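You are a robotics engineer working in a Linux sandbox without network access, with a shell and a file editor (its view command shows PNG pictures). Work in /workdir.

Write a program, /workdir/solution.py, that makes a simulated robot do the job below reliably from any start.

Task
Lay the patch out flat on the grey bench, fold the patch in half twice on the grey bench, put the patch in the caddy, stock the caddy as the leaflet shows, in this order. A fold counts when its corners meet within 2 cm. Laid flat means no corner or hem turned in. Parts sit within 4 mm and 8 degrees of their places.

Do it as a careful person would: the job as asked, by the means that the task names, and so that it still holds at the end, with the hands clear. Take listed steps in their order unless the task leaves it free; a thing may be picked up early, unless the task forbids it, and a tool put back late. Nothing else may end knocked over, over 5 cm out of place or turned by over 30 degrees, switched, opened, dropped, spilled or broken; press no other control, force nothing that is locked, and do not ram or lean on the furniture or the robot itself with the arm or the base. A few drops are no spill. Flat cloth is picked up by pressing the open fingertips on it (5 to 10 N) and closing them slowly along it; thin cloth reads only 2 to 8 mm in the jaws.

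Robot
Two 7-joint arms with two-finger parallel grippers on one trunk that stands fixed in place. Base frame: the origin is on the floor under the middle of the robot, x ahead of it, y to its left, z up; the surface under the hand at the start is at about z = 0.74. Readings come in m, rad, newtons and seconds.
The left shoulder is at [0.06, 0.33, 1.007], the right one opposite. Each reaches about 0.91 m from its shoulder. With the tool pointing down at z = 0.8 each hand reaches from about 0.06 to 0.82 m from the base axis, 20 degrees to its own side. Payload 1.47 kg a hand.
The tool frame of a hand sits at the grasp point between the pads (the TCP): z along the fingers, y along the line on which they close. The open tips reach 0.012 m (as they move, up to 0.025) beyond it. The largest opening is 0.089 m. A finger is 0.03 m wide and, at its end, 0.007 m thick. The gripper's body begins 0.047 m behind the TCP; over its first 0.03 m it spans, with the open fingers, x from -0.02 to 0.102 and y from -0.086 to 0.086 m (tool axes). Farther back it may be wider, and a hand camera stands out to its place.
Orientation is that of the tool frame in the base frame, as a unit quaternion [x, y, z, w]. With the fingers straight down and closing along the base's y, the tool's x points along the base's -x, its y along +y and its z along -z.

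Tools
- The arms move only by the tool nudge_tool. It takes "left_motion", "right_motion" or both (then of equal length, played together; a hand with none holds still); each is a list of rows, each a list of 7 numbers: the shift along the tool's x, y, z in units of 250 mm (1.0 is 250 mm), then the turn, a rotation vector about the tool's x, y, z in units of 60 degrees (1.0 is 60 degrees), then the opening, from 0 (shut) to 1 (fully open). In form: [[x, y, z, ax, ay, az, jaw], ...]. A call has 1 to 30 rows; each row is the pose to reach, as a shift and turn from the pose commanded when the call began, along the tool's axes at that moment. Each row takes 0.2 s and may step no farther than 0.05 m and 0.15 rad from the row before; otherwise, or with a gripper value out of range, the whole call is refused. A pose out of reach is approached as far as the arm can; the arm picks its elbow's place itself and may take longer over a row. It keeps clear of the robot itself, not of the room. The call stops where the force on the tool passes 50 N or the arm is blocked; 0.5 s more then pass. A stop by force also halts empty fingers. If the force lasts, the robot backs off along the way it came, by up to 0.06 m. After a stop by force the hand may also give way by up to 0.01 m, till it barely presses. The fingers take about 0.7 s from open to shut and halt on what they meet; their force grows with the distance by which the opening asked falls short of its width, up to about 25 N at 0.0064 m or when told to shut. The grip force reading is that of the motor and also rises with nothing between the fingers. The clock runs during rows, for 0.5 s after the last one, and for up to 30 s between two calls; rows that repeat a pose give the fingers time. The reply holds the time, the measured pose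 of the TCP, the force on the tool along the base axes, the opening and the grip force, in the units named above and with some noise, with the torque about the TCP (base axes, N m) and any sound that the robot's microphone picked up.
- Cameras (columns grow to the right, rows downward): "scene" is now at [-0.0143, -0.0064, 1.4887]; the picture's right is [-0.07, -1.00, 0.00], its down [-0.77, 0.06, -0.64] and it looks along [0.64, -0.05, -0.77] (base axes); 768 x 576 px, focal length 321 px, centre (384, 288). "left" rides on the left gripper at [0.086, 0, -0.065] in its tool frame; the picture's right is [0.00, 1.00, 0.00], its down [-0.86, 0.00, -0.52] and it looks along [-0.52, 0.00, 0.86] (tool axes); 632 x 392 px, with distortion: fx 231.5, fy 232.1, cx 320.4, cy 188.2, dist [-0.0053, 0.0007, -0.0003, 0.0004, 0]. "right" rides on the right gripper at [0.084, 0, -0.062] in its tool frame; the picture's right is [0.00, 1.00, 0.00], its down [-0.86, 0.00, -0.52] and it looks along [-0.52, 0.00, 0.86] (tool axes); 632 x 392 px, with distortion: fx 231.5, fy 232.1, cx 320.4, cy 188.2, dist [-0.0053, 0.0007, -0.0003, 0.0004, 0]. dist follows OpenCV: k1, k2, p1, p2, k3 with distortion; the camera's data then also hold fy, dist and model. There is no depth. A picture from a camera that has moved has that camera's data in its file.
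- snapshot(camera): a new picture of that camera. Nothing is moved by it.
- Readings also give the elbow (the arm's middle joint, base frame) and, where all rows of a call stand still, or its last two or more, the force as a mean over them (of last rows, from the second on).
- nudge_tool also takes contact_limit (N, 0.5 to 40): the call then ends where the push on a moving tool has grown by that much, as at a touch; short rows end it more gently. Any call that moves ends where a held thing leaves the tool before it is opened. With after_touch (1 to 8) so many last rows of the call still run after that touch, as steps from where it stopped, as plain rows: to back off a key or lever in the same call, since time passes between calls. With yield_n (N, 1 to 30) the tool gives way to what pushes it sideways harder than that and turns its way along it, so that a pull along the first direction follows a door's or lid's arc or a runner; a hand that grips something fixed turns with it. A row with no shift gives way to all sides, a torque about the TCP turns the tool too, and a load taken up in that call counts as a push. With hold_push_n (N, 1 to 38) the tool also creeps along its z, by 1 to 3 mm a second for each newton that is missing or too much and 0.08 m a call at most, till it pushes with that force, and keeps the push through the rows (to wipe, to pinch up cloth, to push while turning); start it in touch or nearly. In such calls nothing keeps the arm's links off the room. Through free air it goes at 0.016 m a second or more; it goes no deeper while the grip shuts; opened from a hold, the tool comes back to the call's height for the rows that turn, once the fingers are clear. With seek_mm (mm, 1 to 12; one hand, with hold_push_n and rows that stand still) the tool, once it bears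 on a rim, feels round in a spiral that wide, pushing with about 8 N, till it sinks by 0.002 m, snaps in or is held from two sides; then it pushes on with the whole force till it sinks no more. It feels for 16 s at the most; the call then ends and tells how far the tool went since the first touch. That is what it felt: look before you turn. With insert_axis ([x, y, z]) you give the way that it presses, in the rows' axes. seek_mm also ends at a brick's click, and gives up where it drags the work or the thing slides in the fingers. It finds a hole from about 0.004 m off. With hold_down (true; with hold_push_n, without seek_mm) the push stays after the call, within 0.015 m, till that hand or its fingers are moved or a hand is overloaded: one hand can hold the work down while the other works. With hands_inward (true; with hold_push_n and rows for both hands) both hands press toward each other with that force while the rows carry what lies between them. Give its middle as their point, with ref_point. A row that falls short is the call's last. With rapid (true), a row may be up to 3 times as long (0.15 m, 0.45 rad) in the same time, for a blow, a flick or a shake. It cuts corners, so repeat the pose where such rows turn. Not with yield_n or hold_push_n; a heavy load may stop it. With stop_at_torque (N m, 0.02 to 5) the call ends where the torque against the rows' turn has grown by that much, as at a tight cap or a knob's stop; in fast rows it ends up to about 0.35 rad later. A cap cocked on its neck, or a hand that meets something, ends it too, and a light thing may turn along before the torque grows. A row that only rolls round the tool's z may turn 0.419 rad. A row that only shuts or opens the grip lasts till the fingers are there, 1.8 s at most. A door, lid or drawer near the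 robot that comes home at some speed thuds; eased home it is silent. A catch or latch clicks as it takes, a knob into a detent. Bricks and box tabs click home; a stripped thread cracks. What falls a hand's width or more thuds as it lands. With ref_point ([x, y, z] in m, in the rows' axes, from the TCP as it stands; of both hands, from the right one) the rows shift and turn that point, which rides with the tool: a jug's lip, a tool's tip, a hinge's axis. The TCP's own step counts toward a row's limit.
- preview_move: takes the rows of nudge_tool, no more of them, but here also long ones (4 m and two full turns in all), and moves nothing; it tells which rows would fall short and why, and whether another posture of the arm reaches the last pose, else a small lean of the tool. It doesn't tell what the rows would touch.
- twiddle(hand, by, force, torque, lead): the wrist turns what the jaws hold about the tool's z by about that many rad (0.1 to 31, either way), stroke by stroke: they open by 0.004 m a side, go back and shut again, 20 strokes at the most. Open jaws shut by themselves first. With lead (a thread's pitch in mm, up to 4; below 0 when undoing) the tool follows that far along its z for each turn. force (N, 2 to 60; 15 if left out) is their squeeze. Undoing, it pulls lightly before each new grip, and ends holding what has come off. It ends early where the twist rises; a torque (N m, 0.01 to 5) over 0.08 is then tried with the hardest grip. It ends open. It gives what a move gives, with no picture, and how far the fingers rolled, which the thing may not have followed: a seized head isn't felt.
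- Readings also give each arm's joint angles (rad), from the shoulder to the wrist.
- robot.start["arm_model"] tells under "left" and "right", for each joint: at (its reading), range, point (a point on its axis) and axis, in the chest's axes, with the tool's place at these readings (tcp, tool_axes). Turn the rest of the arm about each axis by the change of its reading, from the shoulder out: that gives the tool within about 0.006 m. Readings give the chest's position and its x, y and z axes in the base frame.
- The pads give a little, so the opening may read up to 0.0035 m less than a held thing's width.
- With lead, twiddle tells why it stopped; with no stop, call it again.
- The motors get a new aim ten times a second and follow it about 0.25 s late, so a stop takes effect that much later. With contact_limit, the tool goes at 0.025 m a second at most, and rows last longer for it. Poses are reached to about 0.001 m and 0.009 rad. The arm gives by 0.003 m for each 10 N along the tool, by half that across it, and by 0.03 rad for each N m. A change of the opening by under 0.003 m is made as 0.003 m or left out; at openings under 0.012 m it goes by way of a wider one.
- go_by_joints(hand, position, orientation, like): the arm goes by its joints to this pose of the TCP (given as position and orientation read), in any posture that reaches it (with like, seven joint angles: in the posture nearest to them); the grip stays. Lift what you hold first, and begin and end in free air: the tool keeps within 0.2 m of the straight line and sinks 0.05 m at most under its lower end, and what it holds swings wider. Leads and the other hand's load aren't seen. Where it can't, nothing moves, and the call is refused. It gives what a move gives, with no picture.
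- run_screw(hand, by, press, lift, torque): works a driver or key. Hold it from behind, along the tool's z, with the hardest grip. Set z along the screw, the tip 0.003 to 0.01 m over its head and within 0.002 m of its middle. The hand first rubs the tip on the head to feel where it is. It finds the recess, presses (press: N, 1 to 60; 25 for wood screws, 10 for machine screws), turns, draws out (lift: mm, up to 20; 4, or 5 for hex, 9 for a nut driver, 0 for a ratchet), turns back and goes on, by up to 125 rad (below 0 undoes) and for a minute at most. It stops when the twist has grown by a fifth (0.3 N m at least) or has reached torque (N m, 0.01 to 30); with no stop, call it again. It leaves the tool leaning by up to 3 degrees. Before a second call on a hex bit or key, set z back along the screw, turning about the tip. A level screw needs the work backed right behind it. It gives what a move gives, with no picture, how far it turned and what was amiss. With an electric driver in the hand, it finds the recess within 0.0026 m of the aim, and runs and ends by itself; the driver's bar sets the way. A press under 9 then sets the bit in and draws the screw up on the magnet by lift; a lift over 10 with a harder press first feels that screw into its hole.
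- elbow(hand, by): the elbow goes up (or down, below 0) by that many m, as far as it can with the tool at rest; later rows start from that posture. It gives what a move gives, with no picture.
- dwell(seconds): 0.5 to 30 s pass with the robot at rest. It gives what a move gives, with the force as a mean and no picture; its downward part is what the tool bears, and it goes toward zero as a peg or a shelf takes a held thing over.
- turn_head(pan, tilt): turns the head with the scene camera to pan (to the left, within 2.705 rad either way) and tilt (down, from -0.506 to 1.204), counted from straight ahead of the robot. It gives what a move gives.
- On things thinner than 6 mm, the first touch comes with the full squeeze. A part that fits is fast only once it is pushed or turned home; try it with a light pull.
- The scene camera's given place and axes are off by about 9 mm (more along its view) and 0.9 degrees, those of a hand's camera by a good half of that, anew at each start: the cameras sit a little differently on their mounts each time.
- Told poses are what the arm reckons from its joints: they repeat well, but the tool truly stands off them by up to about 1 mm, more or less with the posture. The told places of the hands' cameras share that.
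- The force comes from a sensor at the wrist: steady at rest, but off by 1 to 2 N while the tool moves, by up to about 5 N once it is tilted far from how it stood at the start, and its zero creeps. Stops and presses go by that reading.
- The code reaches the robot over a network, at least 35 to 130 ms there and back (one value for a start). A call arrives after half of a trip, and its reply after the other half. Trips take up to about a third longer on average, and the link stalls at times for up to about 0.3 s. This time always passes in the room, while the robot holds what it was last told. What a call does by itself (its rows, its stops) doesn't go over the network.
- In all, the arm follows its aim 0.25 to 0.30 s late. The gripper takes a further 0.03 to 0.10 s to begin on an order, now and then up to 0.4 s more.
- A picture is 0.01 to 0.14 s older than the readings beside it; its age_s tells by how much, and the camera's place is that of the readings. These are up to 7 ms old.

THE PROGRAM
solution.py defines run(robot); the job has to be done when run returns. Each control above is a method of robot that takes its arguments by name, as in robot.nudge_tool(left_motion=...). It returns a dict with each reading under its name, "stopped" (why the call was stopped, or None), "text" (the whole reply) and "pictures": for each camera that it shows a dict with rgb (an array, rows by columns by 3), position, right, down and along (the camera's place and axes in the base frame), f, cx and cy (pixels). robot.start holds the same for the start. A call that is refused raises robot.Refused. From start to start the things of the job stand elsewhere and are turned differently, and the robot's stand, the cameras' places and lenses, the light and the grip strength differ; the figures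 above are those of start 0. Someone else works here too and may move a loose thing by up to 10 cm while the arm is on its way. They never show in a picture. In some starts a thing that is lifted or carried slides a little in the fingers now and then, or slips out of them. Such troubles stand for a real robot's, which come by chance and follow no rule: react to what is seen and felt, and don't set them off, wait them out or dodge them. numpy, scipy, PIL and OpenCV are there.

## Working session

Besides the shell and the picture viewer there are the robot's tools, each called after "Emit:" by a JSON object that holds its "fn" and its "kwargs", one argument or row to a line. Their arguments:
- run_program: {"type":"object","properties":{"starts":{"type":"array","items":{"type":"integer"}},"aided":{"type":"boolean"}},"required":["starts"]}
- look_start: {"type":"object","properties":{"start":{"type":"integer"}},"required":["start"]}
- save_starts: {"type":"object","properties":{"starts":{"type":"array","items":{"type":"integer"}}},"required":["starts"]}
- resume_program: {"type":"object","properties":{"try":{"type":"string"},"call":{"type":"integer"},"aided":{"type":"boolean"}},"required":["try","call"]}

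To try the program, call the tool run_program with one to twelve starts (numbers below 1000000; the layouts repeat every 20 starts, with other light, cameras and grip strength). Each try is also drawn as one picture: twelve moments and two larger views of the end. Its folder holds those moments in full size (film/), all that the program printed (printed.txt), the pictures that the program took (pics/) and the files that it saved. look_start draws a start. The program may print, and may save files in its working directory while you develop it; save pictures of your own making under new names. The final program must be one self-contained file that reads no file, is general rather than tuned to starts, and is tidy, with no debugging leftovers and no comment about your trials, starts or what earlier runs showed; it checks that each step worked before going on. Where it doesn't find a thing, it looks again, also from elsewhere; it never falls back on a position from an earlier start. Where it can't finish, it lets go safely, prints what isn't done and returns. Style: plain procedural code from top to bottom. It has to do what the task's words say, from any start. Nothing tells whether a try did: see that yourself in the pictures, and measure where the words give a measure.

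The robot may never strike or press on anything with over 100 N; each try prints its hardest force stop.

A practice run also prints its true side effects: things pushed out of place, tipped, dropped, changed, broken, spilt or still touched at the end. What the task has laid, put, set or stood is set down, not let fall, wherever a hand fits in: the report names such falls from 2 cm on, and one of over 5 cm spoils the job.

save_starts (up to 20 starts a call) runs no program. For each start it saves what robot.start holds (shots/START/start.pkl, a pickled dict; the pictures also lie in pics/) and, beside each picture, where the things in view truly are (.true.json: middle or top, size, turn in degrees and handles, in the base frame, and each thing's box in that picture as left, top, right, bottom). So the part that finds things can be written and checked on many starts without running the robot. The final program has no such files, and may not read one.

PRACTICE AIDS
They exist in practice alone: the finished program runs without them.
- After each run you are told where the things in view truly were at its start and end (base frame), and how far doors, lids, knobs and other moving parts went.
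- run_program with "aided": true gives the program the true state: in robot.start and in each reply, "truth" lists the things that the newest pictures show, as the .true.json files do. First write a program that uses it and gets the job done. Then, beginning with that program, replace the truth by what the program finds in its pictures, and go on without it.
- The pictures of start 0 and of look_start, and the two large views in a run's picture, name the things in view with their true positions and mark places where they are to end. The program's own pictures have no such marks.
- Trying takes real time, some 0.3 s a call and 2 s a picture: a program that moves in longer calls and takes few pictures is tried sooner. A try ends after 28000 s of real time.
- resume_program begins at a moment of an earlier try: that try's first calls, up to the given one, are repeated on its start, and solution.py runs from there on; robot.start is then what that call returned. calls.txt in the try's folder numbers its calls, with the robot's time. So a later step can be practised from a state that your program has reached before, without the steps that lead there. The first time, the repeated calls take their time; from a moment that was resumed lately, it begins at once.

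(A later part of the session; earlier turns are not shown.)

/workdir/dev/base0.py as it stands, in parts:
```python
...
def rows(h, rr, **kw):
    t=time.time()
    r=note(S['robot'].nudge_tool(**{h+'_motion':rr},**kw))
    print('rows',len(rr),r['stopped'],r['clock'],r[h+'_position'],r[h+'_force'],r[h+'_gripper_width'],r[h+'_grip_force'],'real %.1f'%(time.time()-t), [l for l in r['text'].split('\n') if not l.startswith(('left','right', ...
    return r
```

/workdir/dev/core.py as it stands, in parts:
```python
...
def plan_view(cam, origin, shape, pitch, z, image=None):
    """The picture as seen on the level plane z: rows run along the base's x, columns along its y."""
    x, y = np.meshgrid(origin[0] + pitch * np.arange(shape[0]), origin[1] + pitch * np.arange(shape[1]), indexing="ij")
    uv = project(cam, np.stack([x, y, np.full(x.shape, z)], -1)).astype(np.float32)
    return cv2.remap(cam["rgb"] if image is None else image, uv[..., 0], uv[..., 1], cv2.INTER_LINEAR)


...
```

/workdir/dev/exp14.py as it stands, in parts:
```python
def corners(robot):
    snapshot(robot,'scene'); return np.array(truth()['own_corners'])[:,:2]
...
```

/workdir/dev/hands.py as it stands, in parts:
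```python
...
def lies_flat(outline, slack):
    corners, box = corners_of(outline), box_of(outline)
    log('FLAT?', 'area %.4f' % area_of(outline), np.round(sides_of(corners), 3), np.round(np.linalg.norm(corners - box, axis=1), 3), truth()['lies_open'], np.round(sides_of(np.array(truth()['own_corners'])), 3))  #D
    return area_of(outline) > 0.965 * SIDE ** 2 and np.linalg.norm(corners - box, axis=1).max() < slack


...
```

View /tmp/m1.png

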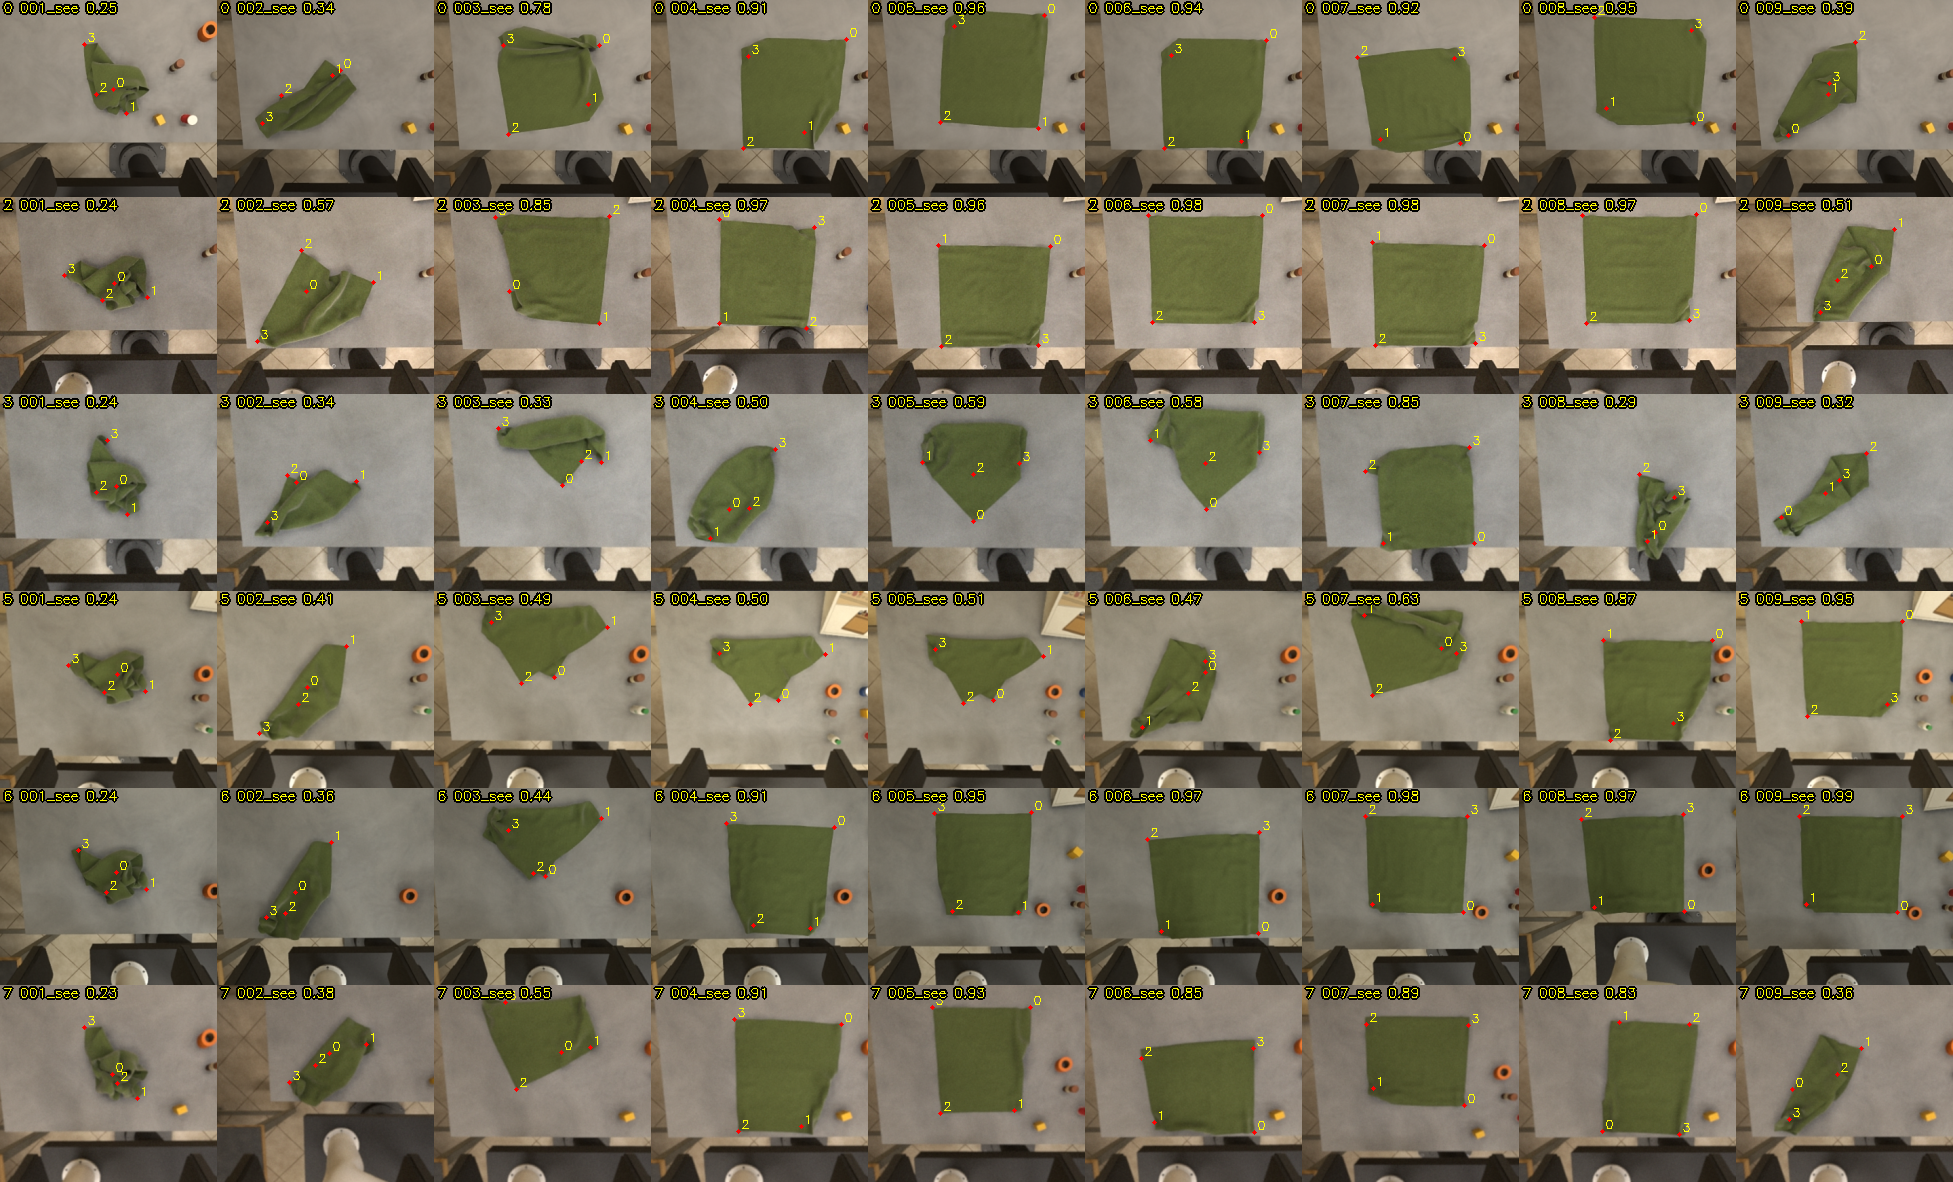

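View /tmp/m.png

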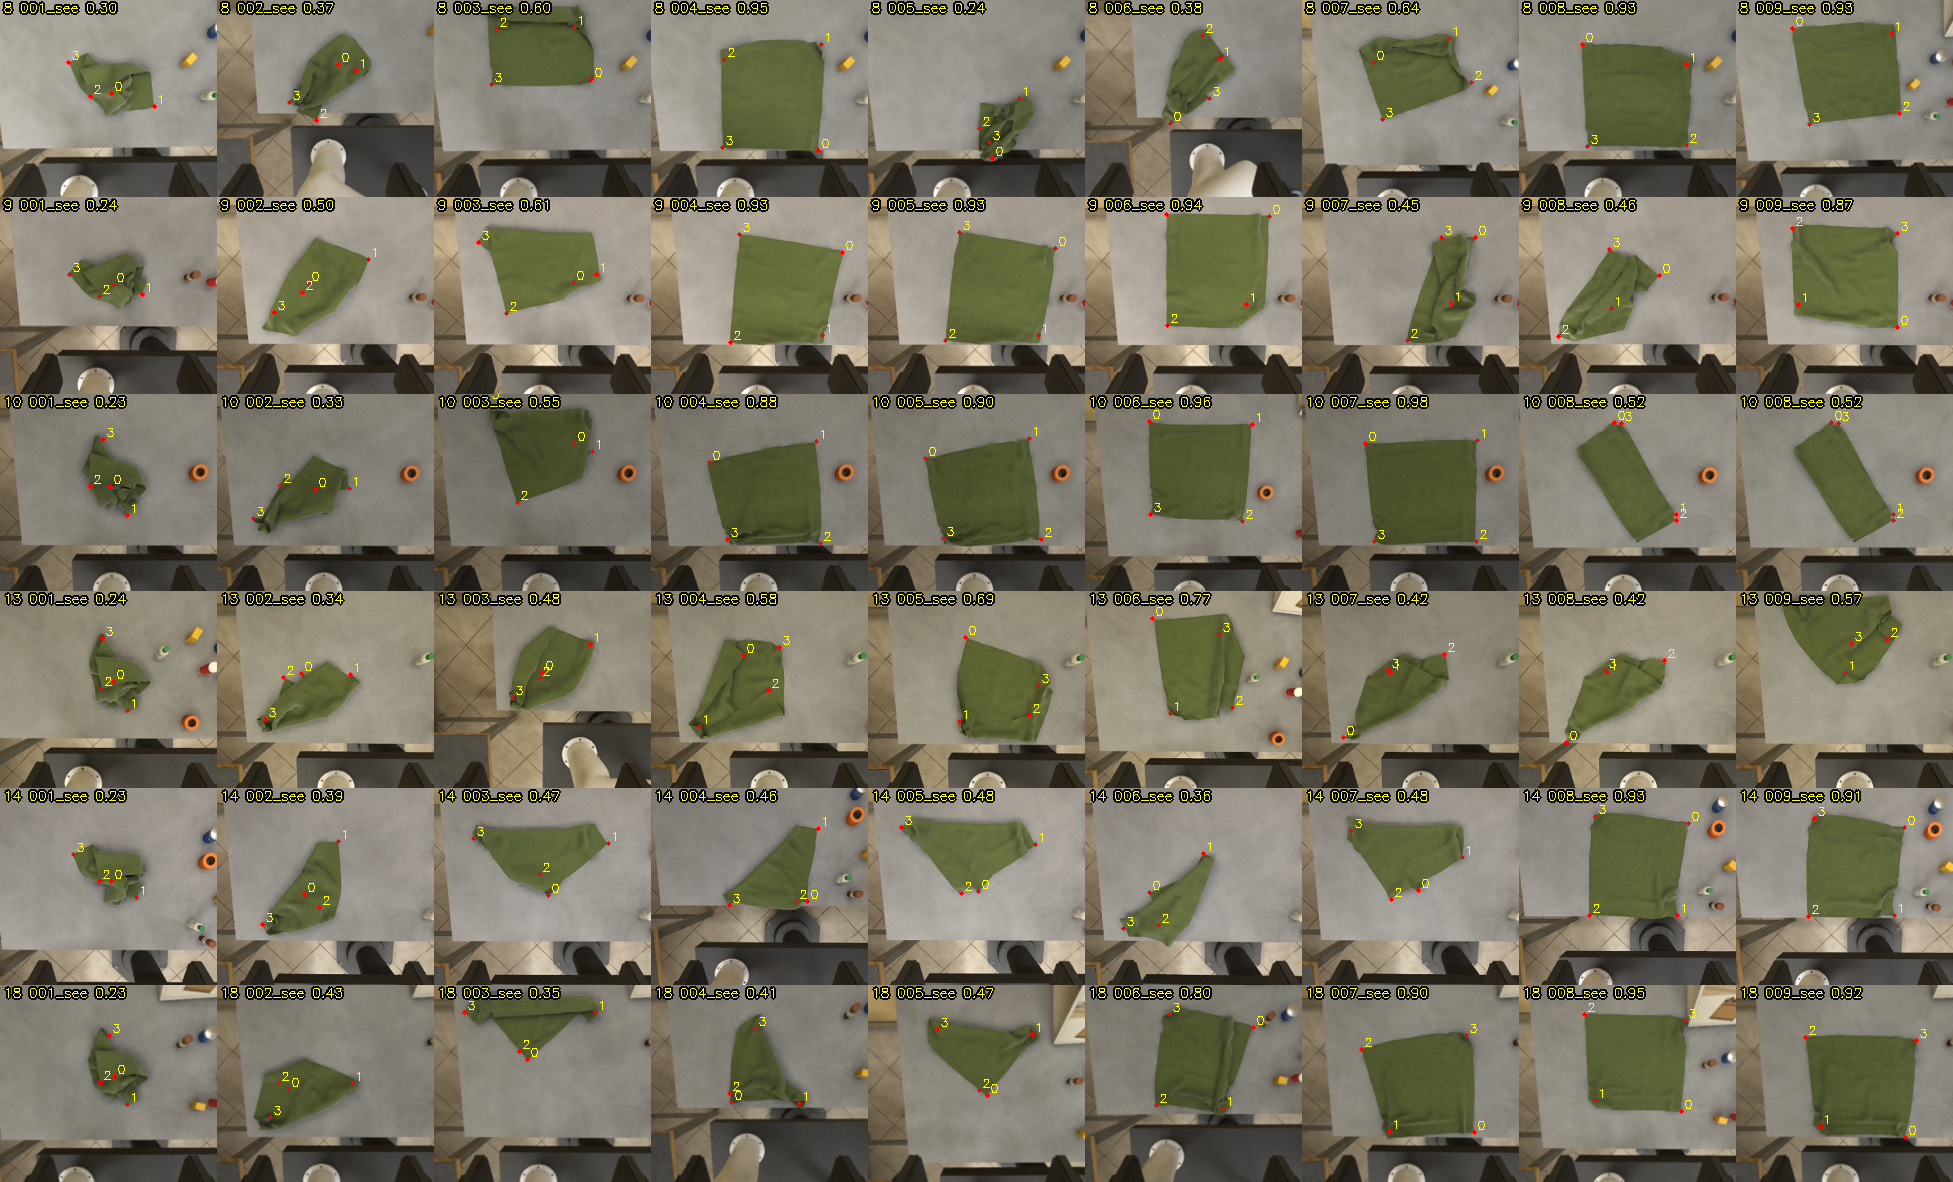

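```bash
cd /workdir; cat > dev/corners.py <<'EOF'
import glob,pickle,sys,re
src=''.join(open('/workdir/dev/%s.py'%n).read() for n in ('core','calib','cloth'))
exec(src)
# corners.py run start:pic ...   -> the four own corners, plan view
run=sys.argv[1]; rows=[]
for a in sys.argv[2:]:
    s,k=a.split(':'); f=glob.glob(f'/workdir/runs/{run}_start{s}/k{int(k):03d}_*.pkl')[0]
    d=pickle.load(open(f,'rb')); t=[t for t in d['truth'] if t['name']=='patch'][0]; row=[]
    for n,c in enumerate(t['own_corners']):
        im=plan_view(d['cam'],np.array(c[:2])-0.055,(220,220),0.0005,0.743)[::-1,::-1].copy()
        im=np.clip(im.astype(float)*1.5,0,255).astype(np.uint8)
        cv2.circle(im,(110,110),2,(255,0,0),-1); cv2.putText(im,f'{a} c{n} z{1000*(c[2]-.74):.0f}',(3,14),0,0.5,(255,255,0),1); row.append(im)
    rows.append(np.hstack(row))
if len(rows)%2: rows.append(rows[-1]*0)
h=len(rows)//2
cv2.imwrite('/tmp/m.png',np.hstack([np.vstack(rows[:h]),np.vstack(rows[h:])])[...,::-1])
EOF
python3 dev/corners.py 026 0:4 0:5 0:6 0:7 0:8 2:6 5:9 6:5 6:9 9:6 14:8 18:8
for s in 3 8 9; do echo == $s; grep -v "edge\|PIC" runs/026_start$s/log.txt | grep -B3 -A2 "force\|left the\|reach" | cut -c1-330 | head -24; done; grep -h "FLAT" runs/026_start{2,6}/log.txt; grep -h "RES\|GAPS\|STRIP" runs/026_start10/log.txt
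```

```text
== 3
  77.1 (  195)  l [0.3757, 0.3842, 0.7676] [13.0, 0.0, -0.0] F[0.1, 1.2, 7.0] w0.0104 g26.7 q[0.4, -0.0, -0.6, 2.8, -0.1, 0.4, 0.1]
  78.1 (  201)  r [0.4138, 0.2268, 0.7926] [13.0, -0.0, -0.0] F[0.1, 0.6, 0.3] w0.0033 g28.1 q[0.6, 1.0, 0.7, 1.3, -0.6, 1.1, 1.1] l [0.3746, 0.3827, 0.7947] [13.0, 0.0, -0.0] F[0.2, 0.0, 0.1] w0.0096 g25.7 q[0.3, -0.2, -0.5, 2.8, -0.2, 0.5, 0.2]
  81.9 (  223)  l [0.2855, 0.271, 1.1456] [-1.0, -0.0, 0.0] F[0.3, -0.2, 0.2] w0.0033 g7.2 q[0.4, -0.8, -0.1, 2.2, -0.1, 1.8, 0.3] r [0.2849, 0.1105, 1.1451] [-1.0, 0.0, -0.0] F[-0.2, 0.4, -0.2] w0.0033 g27.8 q[0.3, 0.2, 0.9, 1.4, -0.1, 1.6, 1.2]
  84.2 (  236) stopped in row 5 (right hand): the force on the tool changed by as much as was asked; the commanded pose now lies on the row's line, as far along as the tool got l [0.286, 0.303, 1.1444] [-1.0, -0.0, 0.0] F[0.3, -1.6, 0.2] w0.0033 g7.3 q[0.4, -0.8, -0.2, 2.2, -0.1, 1.8, 0.3] r [0.2846, 0.0793, 1.1451] [-1.0, -0.0,
STRETCH 0.2236039126984798
  88.5 (  262)  l [0.6561, 0.3055, 0.7727] [-0.0, -0.0, -0.0] F[0.5, -1.2, 2.2] w0.0033 g7.0 q[0.3, 0.7, -0.3, 1.7, 0.3, 0.8, -0.2] r [0.6531, 0.0884, 0.7736] [-1.0, 5.0, 3.0] F[-0.1, 1.4, 2.1] w0.0033 g28.1 q[0.4, 1.1, 0.5, 0.9, -0.5, 1.1, 0.8]
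--
 137.8 (  390)  l [0.4269, 0.3921, 0.7673] [50.0, 0.0, 0.0] F[-1.1, 1.2, 6.9] w0.0089 g25.0 q[-0.1, 0.1, -0.0, 2.6, 0.0, 0.4, 0.7]
 139.4 (  397)  r [0.5717, 0.2626, 0.7919] [50.0, 11.0, 14.0] F[0.1, 0.0, -0.2] w0.0019 g27.7 q[0.6, 1.2, 0.5, 0.8, -0.6, 0.9, 0.2] l [0.4261, 0.3915, 0.7939] [50.0, 0.0, 0.0] F[0.3, 0.1, 0.1] w0.0089 g24.2 q[-0.1, 0.0, -0.0, 2.6, -0.0, 0.5, 0.7]
 143.5 (  411)  l [0.2852, 0.3042, 1.1451] [-1.0, 0.0, 0.0] F[0.4, 0.0, 0.2] w0.0085 g24.0 q[0.2, -0.8, -0.0, 2.2, -0.0, 1.8, 0.1] r [0.2845, 0.1108, 1.1449] [-0.0, -0.0, 0.0] F[0.0, 0.0, 0.0] w0.0019 g27.7 q[0.5, 0.1, 0.7, 1.4, -0.1, 1.6, 1.2]
 145.4 (  418) stopped in row 4 (left hand): the force on the tool changed by as much as was asked; the commanded pose now lies on the row's line, as far along as the tool got l [0.2851, 0.3264, 1.1449] [-1.0, 0.0, 0.0] F[0.1, -1.9, 0.2] w0.0085 g24.1 q[0.2, -0.8, -0.1, 2.2, -0.1, 1.8, 0.1] r [0.2833, 0.0886, 1.145] [-0.0, -0.0,
STRETCH 0.23780729484977461
 150.5 (  436)  l [0.6528, 0.3208, 0.7696] [-0.0, -0.0, -0.0] F[0.4, -1.1, 0.7] w0.0085 g23.3 q[0.1, 0.7, -0.1, 1.7, 0.1, 0.8, -0.1] r [0.6551, 0.0884, 0.7748] [-0.0, 5.0, 3.0] F[0.0, 1.4, 1.9] w0.0019 g28.4 q[0.4, 1.1, 0.3, 0.9, -0.4, 1.0, 0.8]
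--
 172.8 (  485)  l [0.6511, 0.3077, 0.7677] [5.0, 0.0, 0.0] F[0.4, 1.9, 7.4] w0.0089 g8.3 q[0.2, 0.7, -0.1, 1.7, 0.1, 0.8, 0.0]
 174.2 (  493)  r [0.6623, 0.1075, 0.7928] [4.0, 8.0, 0.0] F[0.0, 0.0, -0.1] w0.0033 g28.0 q[0.5, 1.2, 0.3, 0.7, -0.4, 1.1, 0.7] l [0.6491, 0.3066, 0.7927] [4.0, 0.0, -0.0] F[0.3, 0.1, 0.4] w0.0033 g28.2 q[0.2, 0.6, -0.1, 1.7, 0.1, 0.8, 0.0]
 177.6 (  506)  l [0.2863, 0.2594, 1.1468] [-0.0, -0.0, 0.0] F[0.0, 0.2, 0.3] w0.0033 g28.1 q[0.3, -0.7, 0.0, 2.1, 0.0, 1.8, 0.3] r [0.2851, 0.0588, 1.1454] [-0.0, 0.0, 0.0] F[-0.1, 0.6, -0.1] w0.0033 g28.2 q[0.5, -0.1, 0.5, 1.6, 0.0, 1.6, 1.0]
 179.3 (  514) stopped in row 3 (right hand): the force on the tool changed by as much as was asked; the commanded pose now lies on the row's line, as far along as the tool got l [0.2867, 0.2753, 1.1461] [-0.0, -0.0, -0.0] F[0.2, -1.5, 0.1] w0.0033 g27.7 q[0.3, -0.8, -0.0, 2.2, -0.0, 1.8, 0.3] r [0.2854, 0.0421, 1.1453] [-0.0, 0
STRETCH 0.23305289631725978
 183.8 (  534)  l [0.6961, 0.2668, 0.773] [-0.0, 0.0, -0.0] F[-0.6, -1.1, 4.2] w0.0033 g28.1 q[0.2, 0.8, -0.1, 1.4, 0.1, 0.9, 0.1] r [0.6913, 0.0378, 0.7727] [-0.0, 5.0, 3.0] F[0.1, 1.8, 2.2] w0.0037 g27.6 q[0.4, 1.1, 0.2, 0.9, -0.2, 1.0, 0.6]
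--
 213.1 (  615)  l [0.6371, 0.2781, 0.7682] [-50.0, 1.0, 0.0] F[1.8, 0.9, 6.5] w0.0019 g18.7 q[0.2, 0.6, -0.1, 1.8, 0.1, 0.7, -0.9]
 214.8 (  622)  r [0.4825, 0.1826, 0.7904] [-49.0, 0.0, 0.0] F[-0.1, 0.4, -0.3] w0.0022 g27.8 q[0.6, 0.9, 0.4, 1.3, -0.4, 1.0, 2.0] l [0.6345, 0.2775, 0.7929] [-50.0, -0.0, 0.0] F[0.4, 0.4, 0.2] w0.0019 g18.7 q[0.2, 0.6, -0.2, 1.8, 0.1, 0.8, -0.9]
 219.0 (  645)  l [0.7401, 0.241, 1.1489] [8.0, 22.0, -3.0] F[0.4, 0.3, 0.0] w0.0019 g18.9 q[0.3, 0.5, -0.3, 0.9, 0.2, 1.3, 0.2] r [0.7371, 0.0529, 1.1494] [9.0, 35.0, 20.0] F[-0.1, 0.3, -0.2] w0.0022 g28.0 q[0.2, 0.7, 0.6, 0.9, -0.5, 0.9, 0.6]
== 8
  71.9 (  190)  l [0.2519, 0.3645, 0.7689] [47.0, 0.0, -0.0] F[-1.0, 1.2, 6.3] w0.0032 g28.2 q[0.6, -1.0, -1.3, 3.1, -1.3, 1.0, 1.4]
  72.9 (  195)  r [0.3539, 0.2228, 0.7939] [46.0, -0.0, 0.0] F[-0.2, -0.1, 0.5] w0.0027 g28.0 q[0.6, 0.9, 0.7, 1.5, -0.6, 1.0, 0.6] l [0.2507, 0.3635, 0.7967] [47.0, 0.0, -0.0] F[-0.2, -0.1, -0.4] w0.0027 g27.9 q[0.5, -1.1, -1.1, 3.1, -1.1, 1.1, 1.3]
  75.9 (  213)  l [0.2362, 0.3316, 1.145] [10.0, -0.0, 0.0] F[-0.1, -0.2, -0.3] w0.0027 g27.8 q[1.0, -1.1, -0.3, 2.2, -0.3, 2.0, 0.9] r [0.2349, 0.1589, 1.1435] [10.0, -0.0, -0.0] F[0.4, -0.2, -0.2] w0.0027 g27.6 q[0.6, 0.3, 0.8, 1.3, -0.2, 1.7, 1.2]
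  77.5 (  221) stopped in row 3 (left hand): the force on the tool changed by as much as was asked; the commanded pose now lies on the row's line, as far along as the tool got l [0.2361, 0.347, 1.1451] [10.0, -0.0, 0.0] F[-0.2, -1.9, -0.3] w0.0027 g27.7 q[1.0, -1.1, -0.4, 2.2, -0.4, 2.0, 0.8] r [0.2334, 0.1449, 1.1461] [10.0, 0.
STRETCH 0.20210775312274712
  81.8 (  244)  l [0.6066, 0.3342, 0.7724] [11.0, 0.0, -0.0] F[-0.8, 0.1, 3.7] w0.0027 g27.7 q[2.2, -0.9, -2.1, 1.9, -0.9, 1.0, 0.8] r [0.6043, 0.1366, 0.7731] [11.0, 3.0, 2.0] F[-0.1, -0.4, 1.8] w0.0032 g27.7 q[0.5, 1.1, 0.5, 0.9, -0.5, 1.1, 0.7]
--
 102.8 (  298)  l [0.4411, 0.3488, 0.7662] [3.0, 0.0, 0.0] F[-0.4, 1.1, 7.0] w0.0023 g17.5 q[1.6, -0.8, -1.8, 2.5, -1.2, 0.9, 0.8]
 104.5 (  304)  r [0.4439, 0.1346, 0.7904] [3.0, -0.0, -0.0] F[0.2, -0.4, 0.0] w0.0023 g27.9 q[0.3, 0.8, 0.7, 1.6, -0.6, 0.9, 1.2] l [0.4397, 0.3492, 0.7929] [3.0, -0.0, 0.0] F[0.0, -0.2, -0.1] w0.0023 g17.4 q[1.6, -0.8, -1.6, 2.5, -1.1, 1.0, 0.8]
 107.9 (  322)  l [0.6486, 0.3271, 1.1461] [2.0, 4.0, -0.0] F[0.0, -0.3, -0.3] w0.0023 g17.6 q[2.5, -0.7, -1.8, 0.9, -0.8, 1.9, 0.4] r [0.6394, 0.1014, 1.1494] [2.0, 23.0, 17.0] F[-0.3, -0.2, -0.2] w0.0023 g26.9 q[0.3, 0.7, 0.7, 0.9, -0.5, 1.2, 0.8]
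 109.4 (  328) stopped in row 3 (left hand): the force on the tool changed by as much as was asked; the commanded pose now lies on the row's line, as far along as the tool got l [0.6484, 0.3386, 1.1468] [2.0, 4.0, -0.0] F[-0.2, -1.6, -0.3] w0.0023 g16.9 q[2.5, -0.7, -1.8, 0.9, -0.8, 1.9, 0.3] r [0.6393, 0.0894, 1.1507] [2.0, 21.
STRETCH 0.2425789582024205
 114.9 (  350)  l [0.2423, 0.328, 0.7686] [2.0, 0.0, 0.0] F[-0.1, -0.4, -0.1] w0.0023 g17.0 q[0.8, -1.2, -1.3, 3.2, -1.3, 1.2, 0.8] r [0.24, 0.0881, 0.7722] [3.0, 0.0, 0.0] F[0.0, 0.1, 0.2] w0.0023 g27.2 q[0.4, 0.4, 0.8, 2.3, -0.5, 0.6, 1.5]
--
 140.6 (  407)  l [0.2426, 0.069, 0.7663] [91.0, -0.0, -0.0] F[-1.0, 1.3, 6.4] w0.0363 g0.9 q[0.8, -0.0, 0.2, 2.8, 0.0, 0.4, 2.5]
 142.8 (  415)  l [0.2613, 0.069, 0.7665] [91.0, 0.0, -0.0] F[-1.9, -0.3, 7.4] w0.0023 g20.2 q[0.7, -0.0, 0.2, 2.8, 0.0, 0.4, 2.5]
 144.2 (  420)  r [0.4893, 0.0768, 0.7927] [91.0, -0.0, 0.0] F[0.2, -0.1, 0.3] w0.0017 g28.0 q[0.5, 0.6, 0.3, 1.7, -0.2, 0.8, -0.7] l [0.2605, 0.0698, 0.7936] [91.0, -0.0, 0.0] F[0.0, -0.1, -0.3] w0.0023 g19.8 q[0.7, -0.1, 0.2, 2.8, 0.0, 0.5, 2.5]
 149.4 (  440)  l [0.2489, 0.2414, 1.0514] [221.0, -1.0, -0.0] F[0.0, 0.1, -0.4] w0.0023 g19.9 q[-1.2, -1.6, 0.5, 2.4, 0.7, 2.2, 3.1] r [0.357, 0.1308, 1.0567] [229.0, 0.0, 0.0] F[-0.2, -0.2, -0.3] w0.0017 g27.8 q[0.3, 0.3, 0.8, 1.5, -0.2, 1.4, -2.8] left hand out of reach, approached as far as the arm can: row 23 (row 23: the a
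 150.6 (  446)  l [0.2487, 0.2415, 1.0514] [221.0, -0.0, -0.0] F[0.0, 0.1, -0.2] w0.0403 g0.1 q[-1.2, -1.6, 0.5, 2.4, 0.7, 2.2, 3.1] r [0.357, 0.1311, 1.0568] [229.0, 0.0, 0.0] F[-0.1, -0.2, 0.1] w0.0397 g0.0 q[0.3, 0.3, 0.8, 1.5, -0.2, 1.4, -2.8]
 151.4 (  448)  l [0.2488, 0.2414, 1.0514] [221.0, -0.0, -0.0] F[0.0, 0.1, -0.3] w0.0403 g0.0 q[-1.2, -1.6, 0.5, 2.4, 0.7, 2.2, 3.1] r [0.3571, 0.1311, 1.0566] [229.0, -0.0, 0.0] F[0.2, -0.3, 0.0] w0.0397 g0.2 q[0.3, 0.3, 0.8, 1.5, -0.2, 1.4, -2.8]
--
 214.1 (  597)  l [0.2357, 0.4272, 0.7685] [39.0, 0.0, 0.0] F[-0.7, 1.4, 6.3] w0.0021 g28.0 q[0.3, -0.9, -1.3, 3.1, -1.2, 0.9, 0.9]
 215.7 (  605)  r [0.3541, 0.283, 0.7914] [39.0, -0.0, -0.0] F[-0.1, -0.2, 0.1] w0.0027 g27.4 q[-1.5, -1.2, 2.2, 1.1, 0.9, 1.3, 0.1] l [0.2345, 0.4263, 0.7964] [39.0, 0.0, 0.0] F[-0.2, 0.1, -0.4] w0.0021 g27.8 q[0.2, -1.1, -1.1, 3.1, -1.1, 1.1, 0.9]
 219.8 (  625)  l [0.2361, 0.3464, 1.1454] [-1.0, -0.0, -0.0] F[-0.1, 0.0, -0.5] w0.0021 g27.9 q[0.8, -1.1, -0.3, 2.2, -0.3, 2.0, 0.5] r [0.2354, 0.1598, 1.1451] [-1.0, 0.0, 0.0] F[0.2, 0.0, -0.1] w0.0023 g28.1 q[-1.0, -0.6, 1.6, 1.2, 0.6, 1.8, 0.9]
== 9
  70.1 (  171)  l [0.3535, 0.4903, 0.7683] [57.0, -0.0, 0.0] F[-1.5, -0.1, 8.3] w0.0032 g6.6 q[0.7, 0.0, -1.2, 2.7, 0.0, 0.4, 0.5]
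  71.5 (  179)  r [0.5413, 0.3574, 0.7945] [57.0, 20.0, 30.0] F[-0.3, -0.5, 0.0] w0.002 g27.7 q[0.8, 1.3, 0.4, 0.8, -0.5, 0.5, 0.2] l [0.3524, 0.4896, 0.7965] [57.0, 0.0, 0.0] F[0.1, 0.2, 0.3] w0.0032 g6.3 q[0.5, -0.2, -1.1, 2.7, -0.4, 0.5, 0.8]
  75.4 (  200)  l [0.2351, 0.4541, 1.1456] [-1.0, 0.0, 0.0] F[0.0, -0.1, 0.1] w0.0027 g6.1 q[0.6, -1.1, -0.4, 2.1, -0.4, 2.0, 0.1] r [0.2356, 0.2231, 1.1447] [-2.0, 1.0, 2.0] F[0.0, -0.4, -0.6] w0.002 g28.4 q[1.0, 0.5, 0.4, 0.9, -0.2, 1.7, 1.4]
  77.2 (  209) stopped in row 4 (right hand): the force on the tool changed by as much as was asked; the commanded pose now lies on the row's line, as far along as the tool got l [0.2341, 0.4745, 1.1449] [-1.0, 0.0, 0.0] F[0.0, -1.6, 0.5] w0.0032 g6.2 q[0.6, -1.1, -0.5, 2.1, -0.5, 2.0, 0.1] r [0.2355, 0.2034, 1.1457] [-2.0, 1.0,
STRETCH 0.2706588767223927
  81.6 (  233)  l [0.6044, 0.4666, 0.7703] [-2.0, -0.0, -0.0] F[-0.1, -0.7, 2.1] w0.0032 g6.1 q[2.1, -0.9, -2.1, 1.8, -0.9, 1.0, 0.3] r [0.5992, 0.1991, 0.7739] [-2.0, 10.0, 10.0] F[0.1, 0.2, 2.8] w0.002 g27.8 q[0.7, 1.1, 0.2, 1.0, -0.2, 0.8, 0.9]
--
 101.4 (  290)  l [0.3992, 0.3978, 0.7665] [18.0, 0.0, 0.0] F[0.1, 1.1, 6.5] w0.0024 g28.3 q[1.4, -0.4, -1.7, 2.6, -0.9, 0.6, 0.7]
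 102.2 (  295)  r [0.4687, 0.1894, 0.79] [18.0, -0.0, 0.0] F[-0.3, -0.4, -1.1] w0.004 g28.2 q[0.7, 0.9, 0.3, 1.3, -0.3, 1.0, 0.7] l [0.3974, 0.397, 0.7939] [18.0, 0.0, 0.0] F[-0.2, -0.2, 0.3] w0.0024 g28.0 q[1.2, -0.5, -1.5, 2.7, -0.8, 0.7, 0.7]
 105.5 (  315)  l [0.6959, 0.3933, 1.1482] [-1.0, 12.0, 1.0] F[0.0, -0.1, 0.7] w0.0024 g27.7 q[2.5, -0.7, -2.0, 0.8, -0.8, 1.7, 0.2] r [0.6854, 0.1643, 1.1527] [-1.0, 35.0, 27.0] F[-0.2, 0.0, 0.1] w0.0036 g28.1 q[0.5, 0.7, 0.3, 0.9, -0.2, 0.8, 0.8]
 107.0 (  327) stopped in row 2 (left hand): the force on the tool changed by as much as was asked; the commanded pose now lies on the row's line, as far along as the tool got l [0.6956, 0.4, 1.1484] [-1.0, 12.0, 1.0] F[-0.1, -1.2, 0.2] w0.0024 g28.3 q[2.5, -0.7, -2.0, 0.8, -0.8, 1.7, 0.2] r [0.6857, 0.1577, 1.1526] [-1.0, 34.0,
STRETCH 0.2320530533306291
 111.4 (  353)  l [0.2899, 0.381, 0.77] [-0.0, 0.0, 0.0] F[-0.4, 0.1, 0.4] w0.0024 g28.3 q[0.7, -0.7, -1.3, 3.0, -1.1, 0.8, 0.5] r [0.29, 0.1537, 0.771] [-1.0, -0.0, -0.0] F[0.0, -0.2, 0.1] w0.0036 g27.4 q[0.8, 0.5, 0.3, 2.0, -0.2, 0.7, 1.3]
--
 134.0 (  407)  r [0.5558, 0.1173, 0.7675] [-8.0, 0.0, 0.0] F[-0.1, -1.3, 7.6] w0.0076 g4.5 q[0.7, 0.9, 0.1, 1.3, -0.0, 1.0, 0.9]
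 135.2 (  411)  l [0.5879, 0.3496, 0.766] [-9.0, 0.0, 0.0] F[-1.2, -0.4, 5.8] w0.0369 g0.5 q[0.7, 0.7, -0.8, 2.0, 0.7, 0.8, -0.6]
 137.6 (  420)  l [0.5865, 0.3331, 0.7664] [-8.0, 0.0, 0.0] F[-0.6, 1.5, 7.1] w0.0024 g20.7 q[0.7, 0.7, -0.8, 2.0, 0.7, 0.8, -0.6]
 138.6 (  424) stopped in row 1 (right hand): the held thing left the tool; the commanded pose is now the measured one r [0.5545, 0.117, 0.7931] [-8.0, -0.0, 0.0] F[-0.3, -0.1, 0.1] w0.0 g15.7 q[0.7, 0.9, 0.1, 1.2, -0.0, 1.0, 0.9] l [0.5847, 0.3319, 0.7921] [-8.0, 0.0, 0.0] F[0.0, 0.0, 0.5] w0.0024 g21.3 q[0.8, 0.6, -0.8, 2.0, 0
 139.9 (  427)  l [0.5848, 0.332, 0.792] [-8.0, 0.0, 0.0] F[0.3, -0.3, 0.3] w0.0404 g0.0 q[0.8, 0.6, -0.8, 2.0, 0.6, 0.8, -0.6] r [0.5545, 0.1166, 0.7933] [-8.0, -0.0, 0.0] F[-0.1, -0.2, -0.4] w0.04 g0.0 q[0.7, 0.9, 0.1, 1.2, -0.0, 1.0, 0.9]
 141.7 (  429)  l [0.5848, 0.3327, 0.9324] [-8.0, 0.0, 0.0] F[0.0, -0.3, 0.5] w0.0404 g0.0 q[0.9, 0.4, -1.0, 1.9, 0.4, 1.1, -0.4] r [0.5539, 0.1164, 0.9317] [-8.0, 0.0, -0.0] F[0.3, 0.0, -0.3] w0.04 g0.1 q[0.7, 0.8, 0.1, 1.1, -0.0, 1.3, 0.9]
--
 159.3 (  461)  l [0.5921, 0.3146, 0.7665] [-9.0, 1.0, 0.0] F[0.1, 1.4, 6.7] w0.004 g6.2 q[0.8, 0.7, -0.8, 2.0, 0.7, 0.8, -0.6]
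 160.9 (  466)  r [0.5638, 0.1355, 0.7908] [-8.0, -0.0, -0.0] F[0.0, -0.1, 0.3] w0.0027 g5.7 q[0.7, 1.0, 0.1, 1.1, -0.1, 1.1, 0.9] l [0.5899, 0.3136, 0.792] [-9.0, 0.0, 0.0] F[0.0, 0.1, 0.5] w0.004 g6.2 q[0.8, 0.6, -0.8, 2.0, 0.6, 0.8, -0.5]
 165.0 (  479)  l [0.2374, 0.3541, 1.1467] [-0.0, -0.0, 0.0] F[0.2, -0.2, 0.5] w0.004 g5.6 q[0.7, -1.0, -0.3, 2.2, -0.3, 2.0, 0.4] r [0.2358, 0.1749, 1.146] [0.0, 0.0, 0.0] F[0.0, 0.0, -0.3] w0.0027 g5.2 q[1.0, 0.3, 0.2, 1.2, -0.1, 1.7, 1.3]
FLAT? area 0.0239 [0.236 0.095 0.224 0.026] [0.109 0.045 0.016 0.023] 0.24 [0.112 0.129 0.15  0.154]
FLAT? area 0.0575 [0.219 0.232 0.308 0.21 ] [0.137 0.005 0.037 0.007] 0.57 [0.208 0.236 0.317 0.228]
FLAT? area 0.0879 [0.307 0.325 0.264 0.269] [0.014 0.006 0.012 0.066] 0.85 [0.3   0.314 0.331 0.211]
FLAT? area 0.1004 [0.32  0.298 0.326 0.301] [0.008 0.016 0.005 0.006] 0.97 [0.335 0.306 0.327 0.302]
FLAT? area 0.0992 [0.294 0.326 0.305 0.31 ] [0.023 0.006 0.007 0.007] 0.96 [0.334 0.312 0.317 0.301]
FLAT? area 0.1016 [0.302 0.325 0.307 0.317] [0.017 0.007 0.007 0.006] 0.98 [0.332 0.313 0.324 0.31 ]
FLAT? area 0.1007 [0.293 0.325 0.305 0.319] [0.018 0.008 0.006 0.007] 0.98 [0.333 0.315 0.327 0.3  ]
FLAT? area 0.1014 [0.296 0.325 0.308 0.319] [0.019 0.005 0.006 0.006] 0.97 [0.332 0.315 0.327 0.307]
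FLAT? area 0.0513 [0.322 0.144 0.328 0.115] [0.078 0.045 0.054 0.034] 0.51 [0.14  0.244 0.124 0.228]
FLAT? area 0.0237 [0.129 0.097 0.209 0.194] [0.052 0.019 0.086 0.003] 0.24 [0.105 0.121 0.16  0.131]
FLAT? area 0.0369 [0.314 0.048 0.332 0.127] [0.052 0.086 0.023 0.016] 0.36 [0.189 0.261 0.061 0.121]
FLAT? area 0.0455 [0.273 0.06  0.325 0.188] [0.038 0.013 0.189 0.028] 0.44 [0.235 0.258 0.146 0.175]
FLAT? area 0.0949 [0.317 0.312 0.33  0.218] [0.036 0.006 0.006 0.063] 0.91 [0.311 0.182 0.311 0.316]
FLAT? area 0.0989 [0.324 0.302 0.322 0.26 ] [0.024 0.007 0.006 0.031] 0.95 [0.325 0.233 0.323 0.312]
FLAT? area 0.1006 [0.32  0.3   0.326 0.287] [0.019 0.007 0.01  0.01 ] 0.97 [0.317 0.285 0.334 0.307]
FLAT? area 0.1016 [0.304 0.325 0.287 0.324] [0.008 0.006 0.007 0.023] 0.98 [0.32  0.285 0.333 0.312]
FLAT? area 0.1008 [0.32  0.307 0.324 0.288] [0.025 0.006 0.01  0.009] 0.97 [0.315 0.286 0.332 0.314]
FLAT? area 0.1017 [0.307 0.323 0.288 0.325] [0.005 0.007 0.007 0.021] 0.99 [0.321 0.285 0.332 0.314]
GAPS hang [[-277, -179, -15], [-294, -186, -12], [-15, -6, -22]] max 348 pairs 27 0.07 0.947
GAPS fold1 [[-269, -191, 5], [-287, -194, 0], [-3, -22, 1]] max 346 pairs 22 0.52 0.758
STRIP [0.16  0.345 0.16  0.345] 0.05203700043308701 [0.135 0.325 0.147 0.335]
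RES 0 0.045 0.006 17 off 0.0012 w 0.0106 g 26.0 len [0.33, 0.332] gather [27, 23, 14, 15] rel [[-157, -4], [-174, 4], [173, 8], [158, -8]]
RES 1 0.055 0.012 12 off 0.0051 w 0.0068 g 4.7 len [0.291, 0.295] gather [32, 30, 23, 25] rel [[-136, -3], [-156, 3], [155, 7], [138, -7]]
RES 2 0.055 0.006 12 off -0.0048 w 0.0027 g 24.1 len [0.278, 0.281] gather [31, 29, 25, 27] rel [[-129, -2], [-150, 2], [148, 7], [131, -7]]
RES 3 0.07 0.02 12 off 0.0015 w 0.0084 g 23.0 len [0.269, 0.274] gather [43, 41, 28, 33] rel [[-125, -3], [-146, 3], [144, 7], [127, -7]]
RES 4 0.045 0.02 17 off -0.0001 w 0.0068 g 4.9 len [0.263, 0.266] gather [28, 26, 18, 20] rel [[-121, -2], [-143, 2], [141, 7], [123, -7]]
RES 5 0.055 0.012 7 off -0.0024 w 0.0019 g 23.7 len [0.22, 0.224] gather [39, 34, 30, 35] rel [[-99, -1], [-123, 1], [121, 6], [101, -6]]
```

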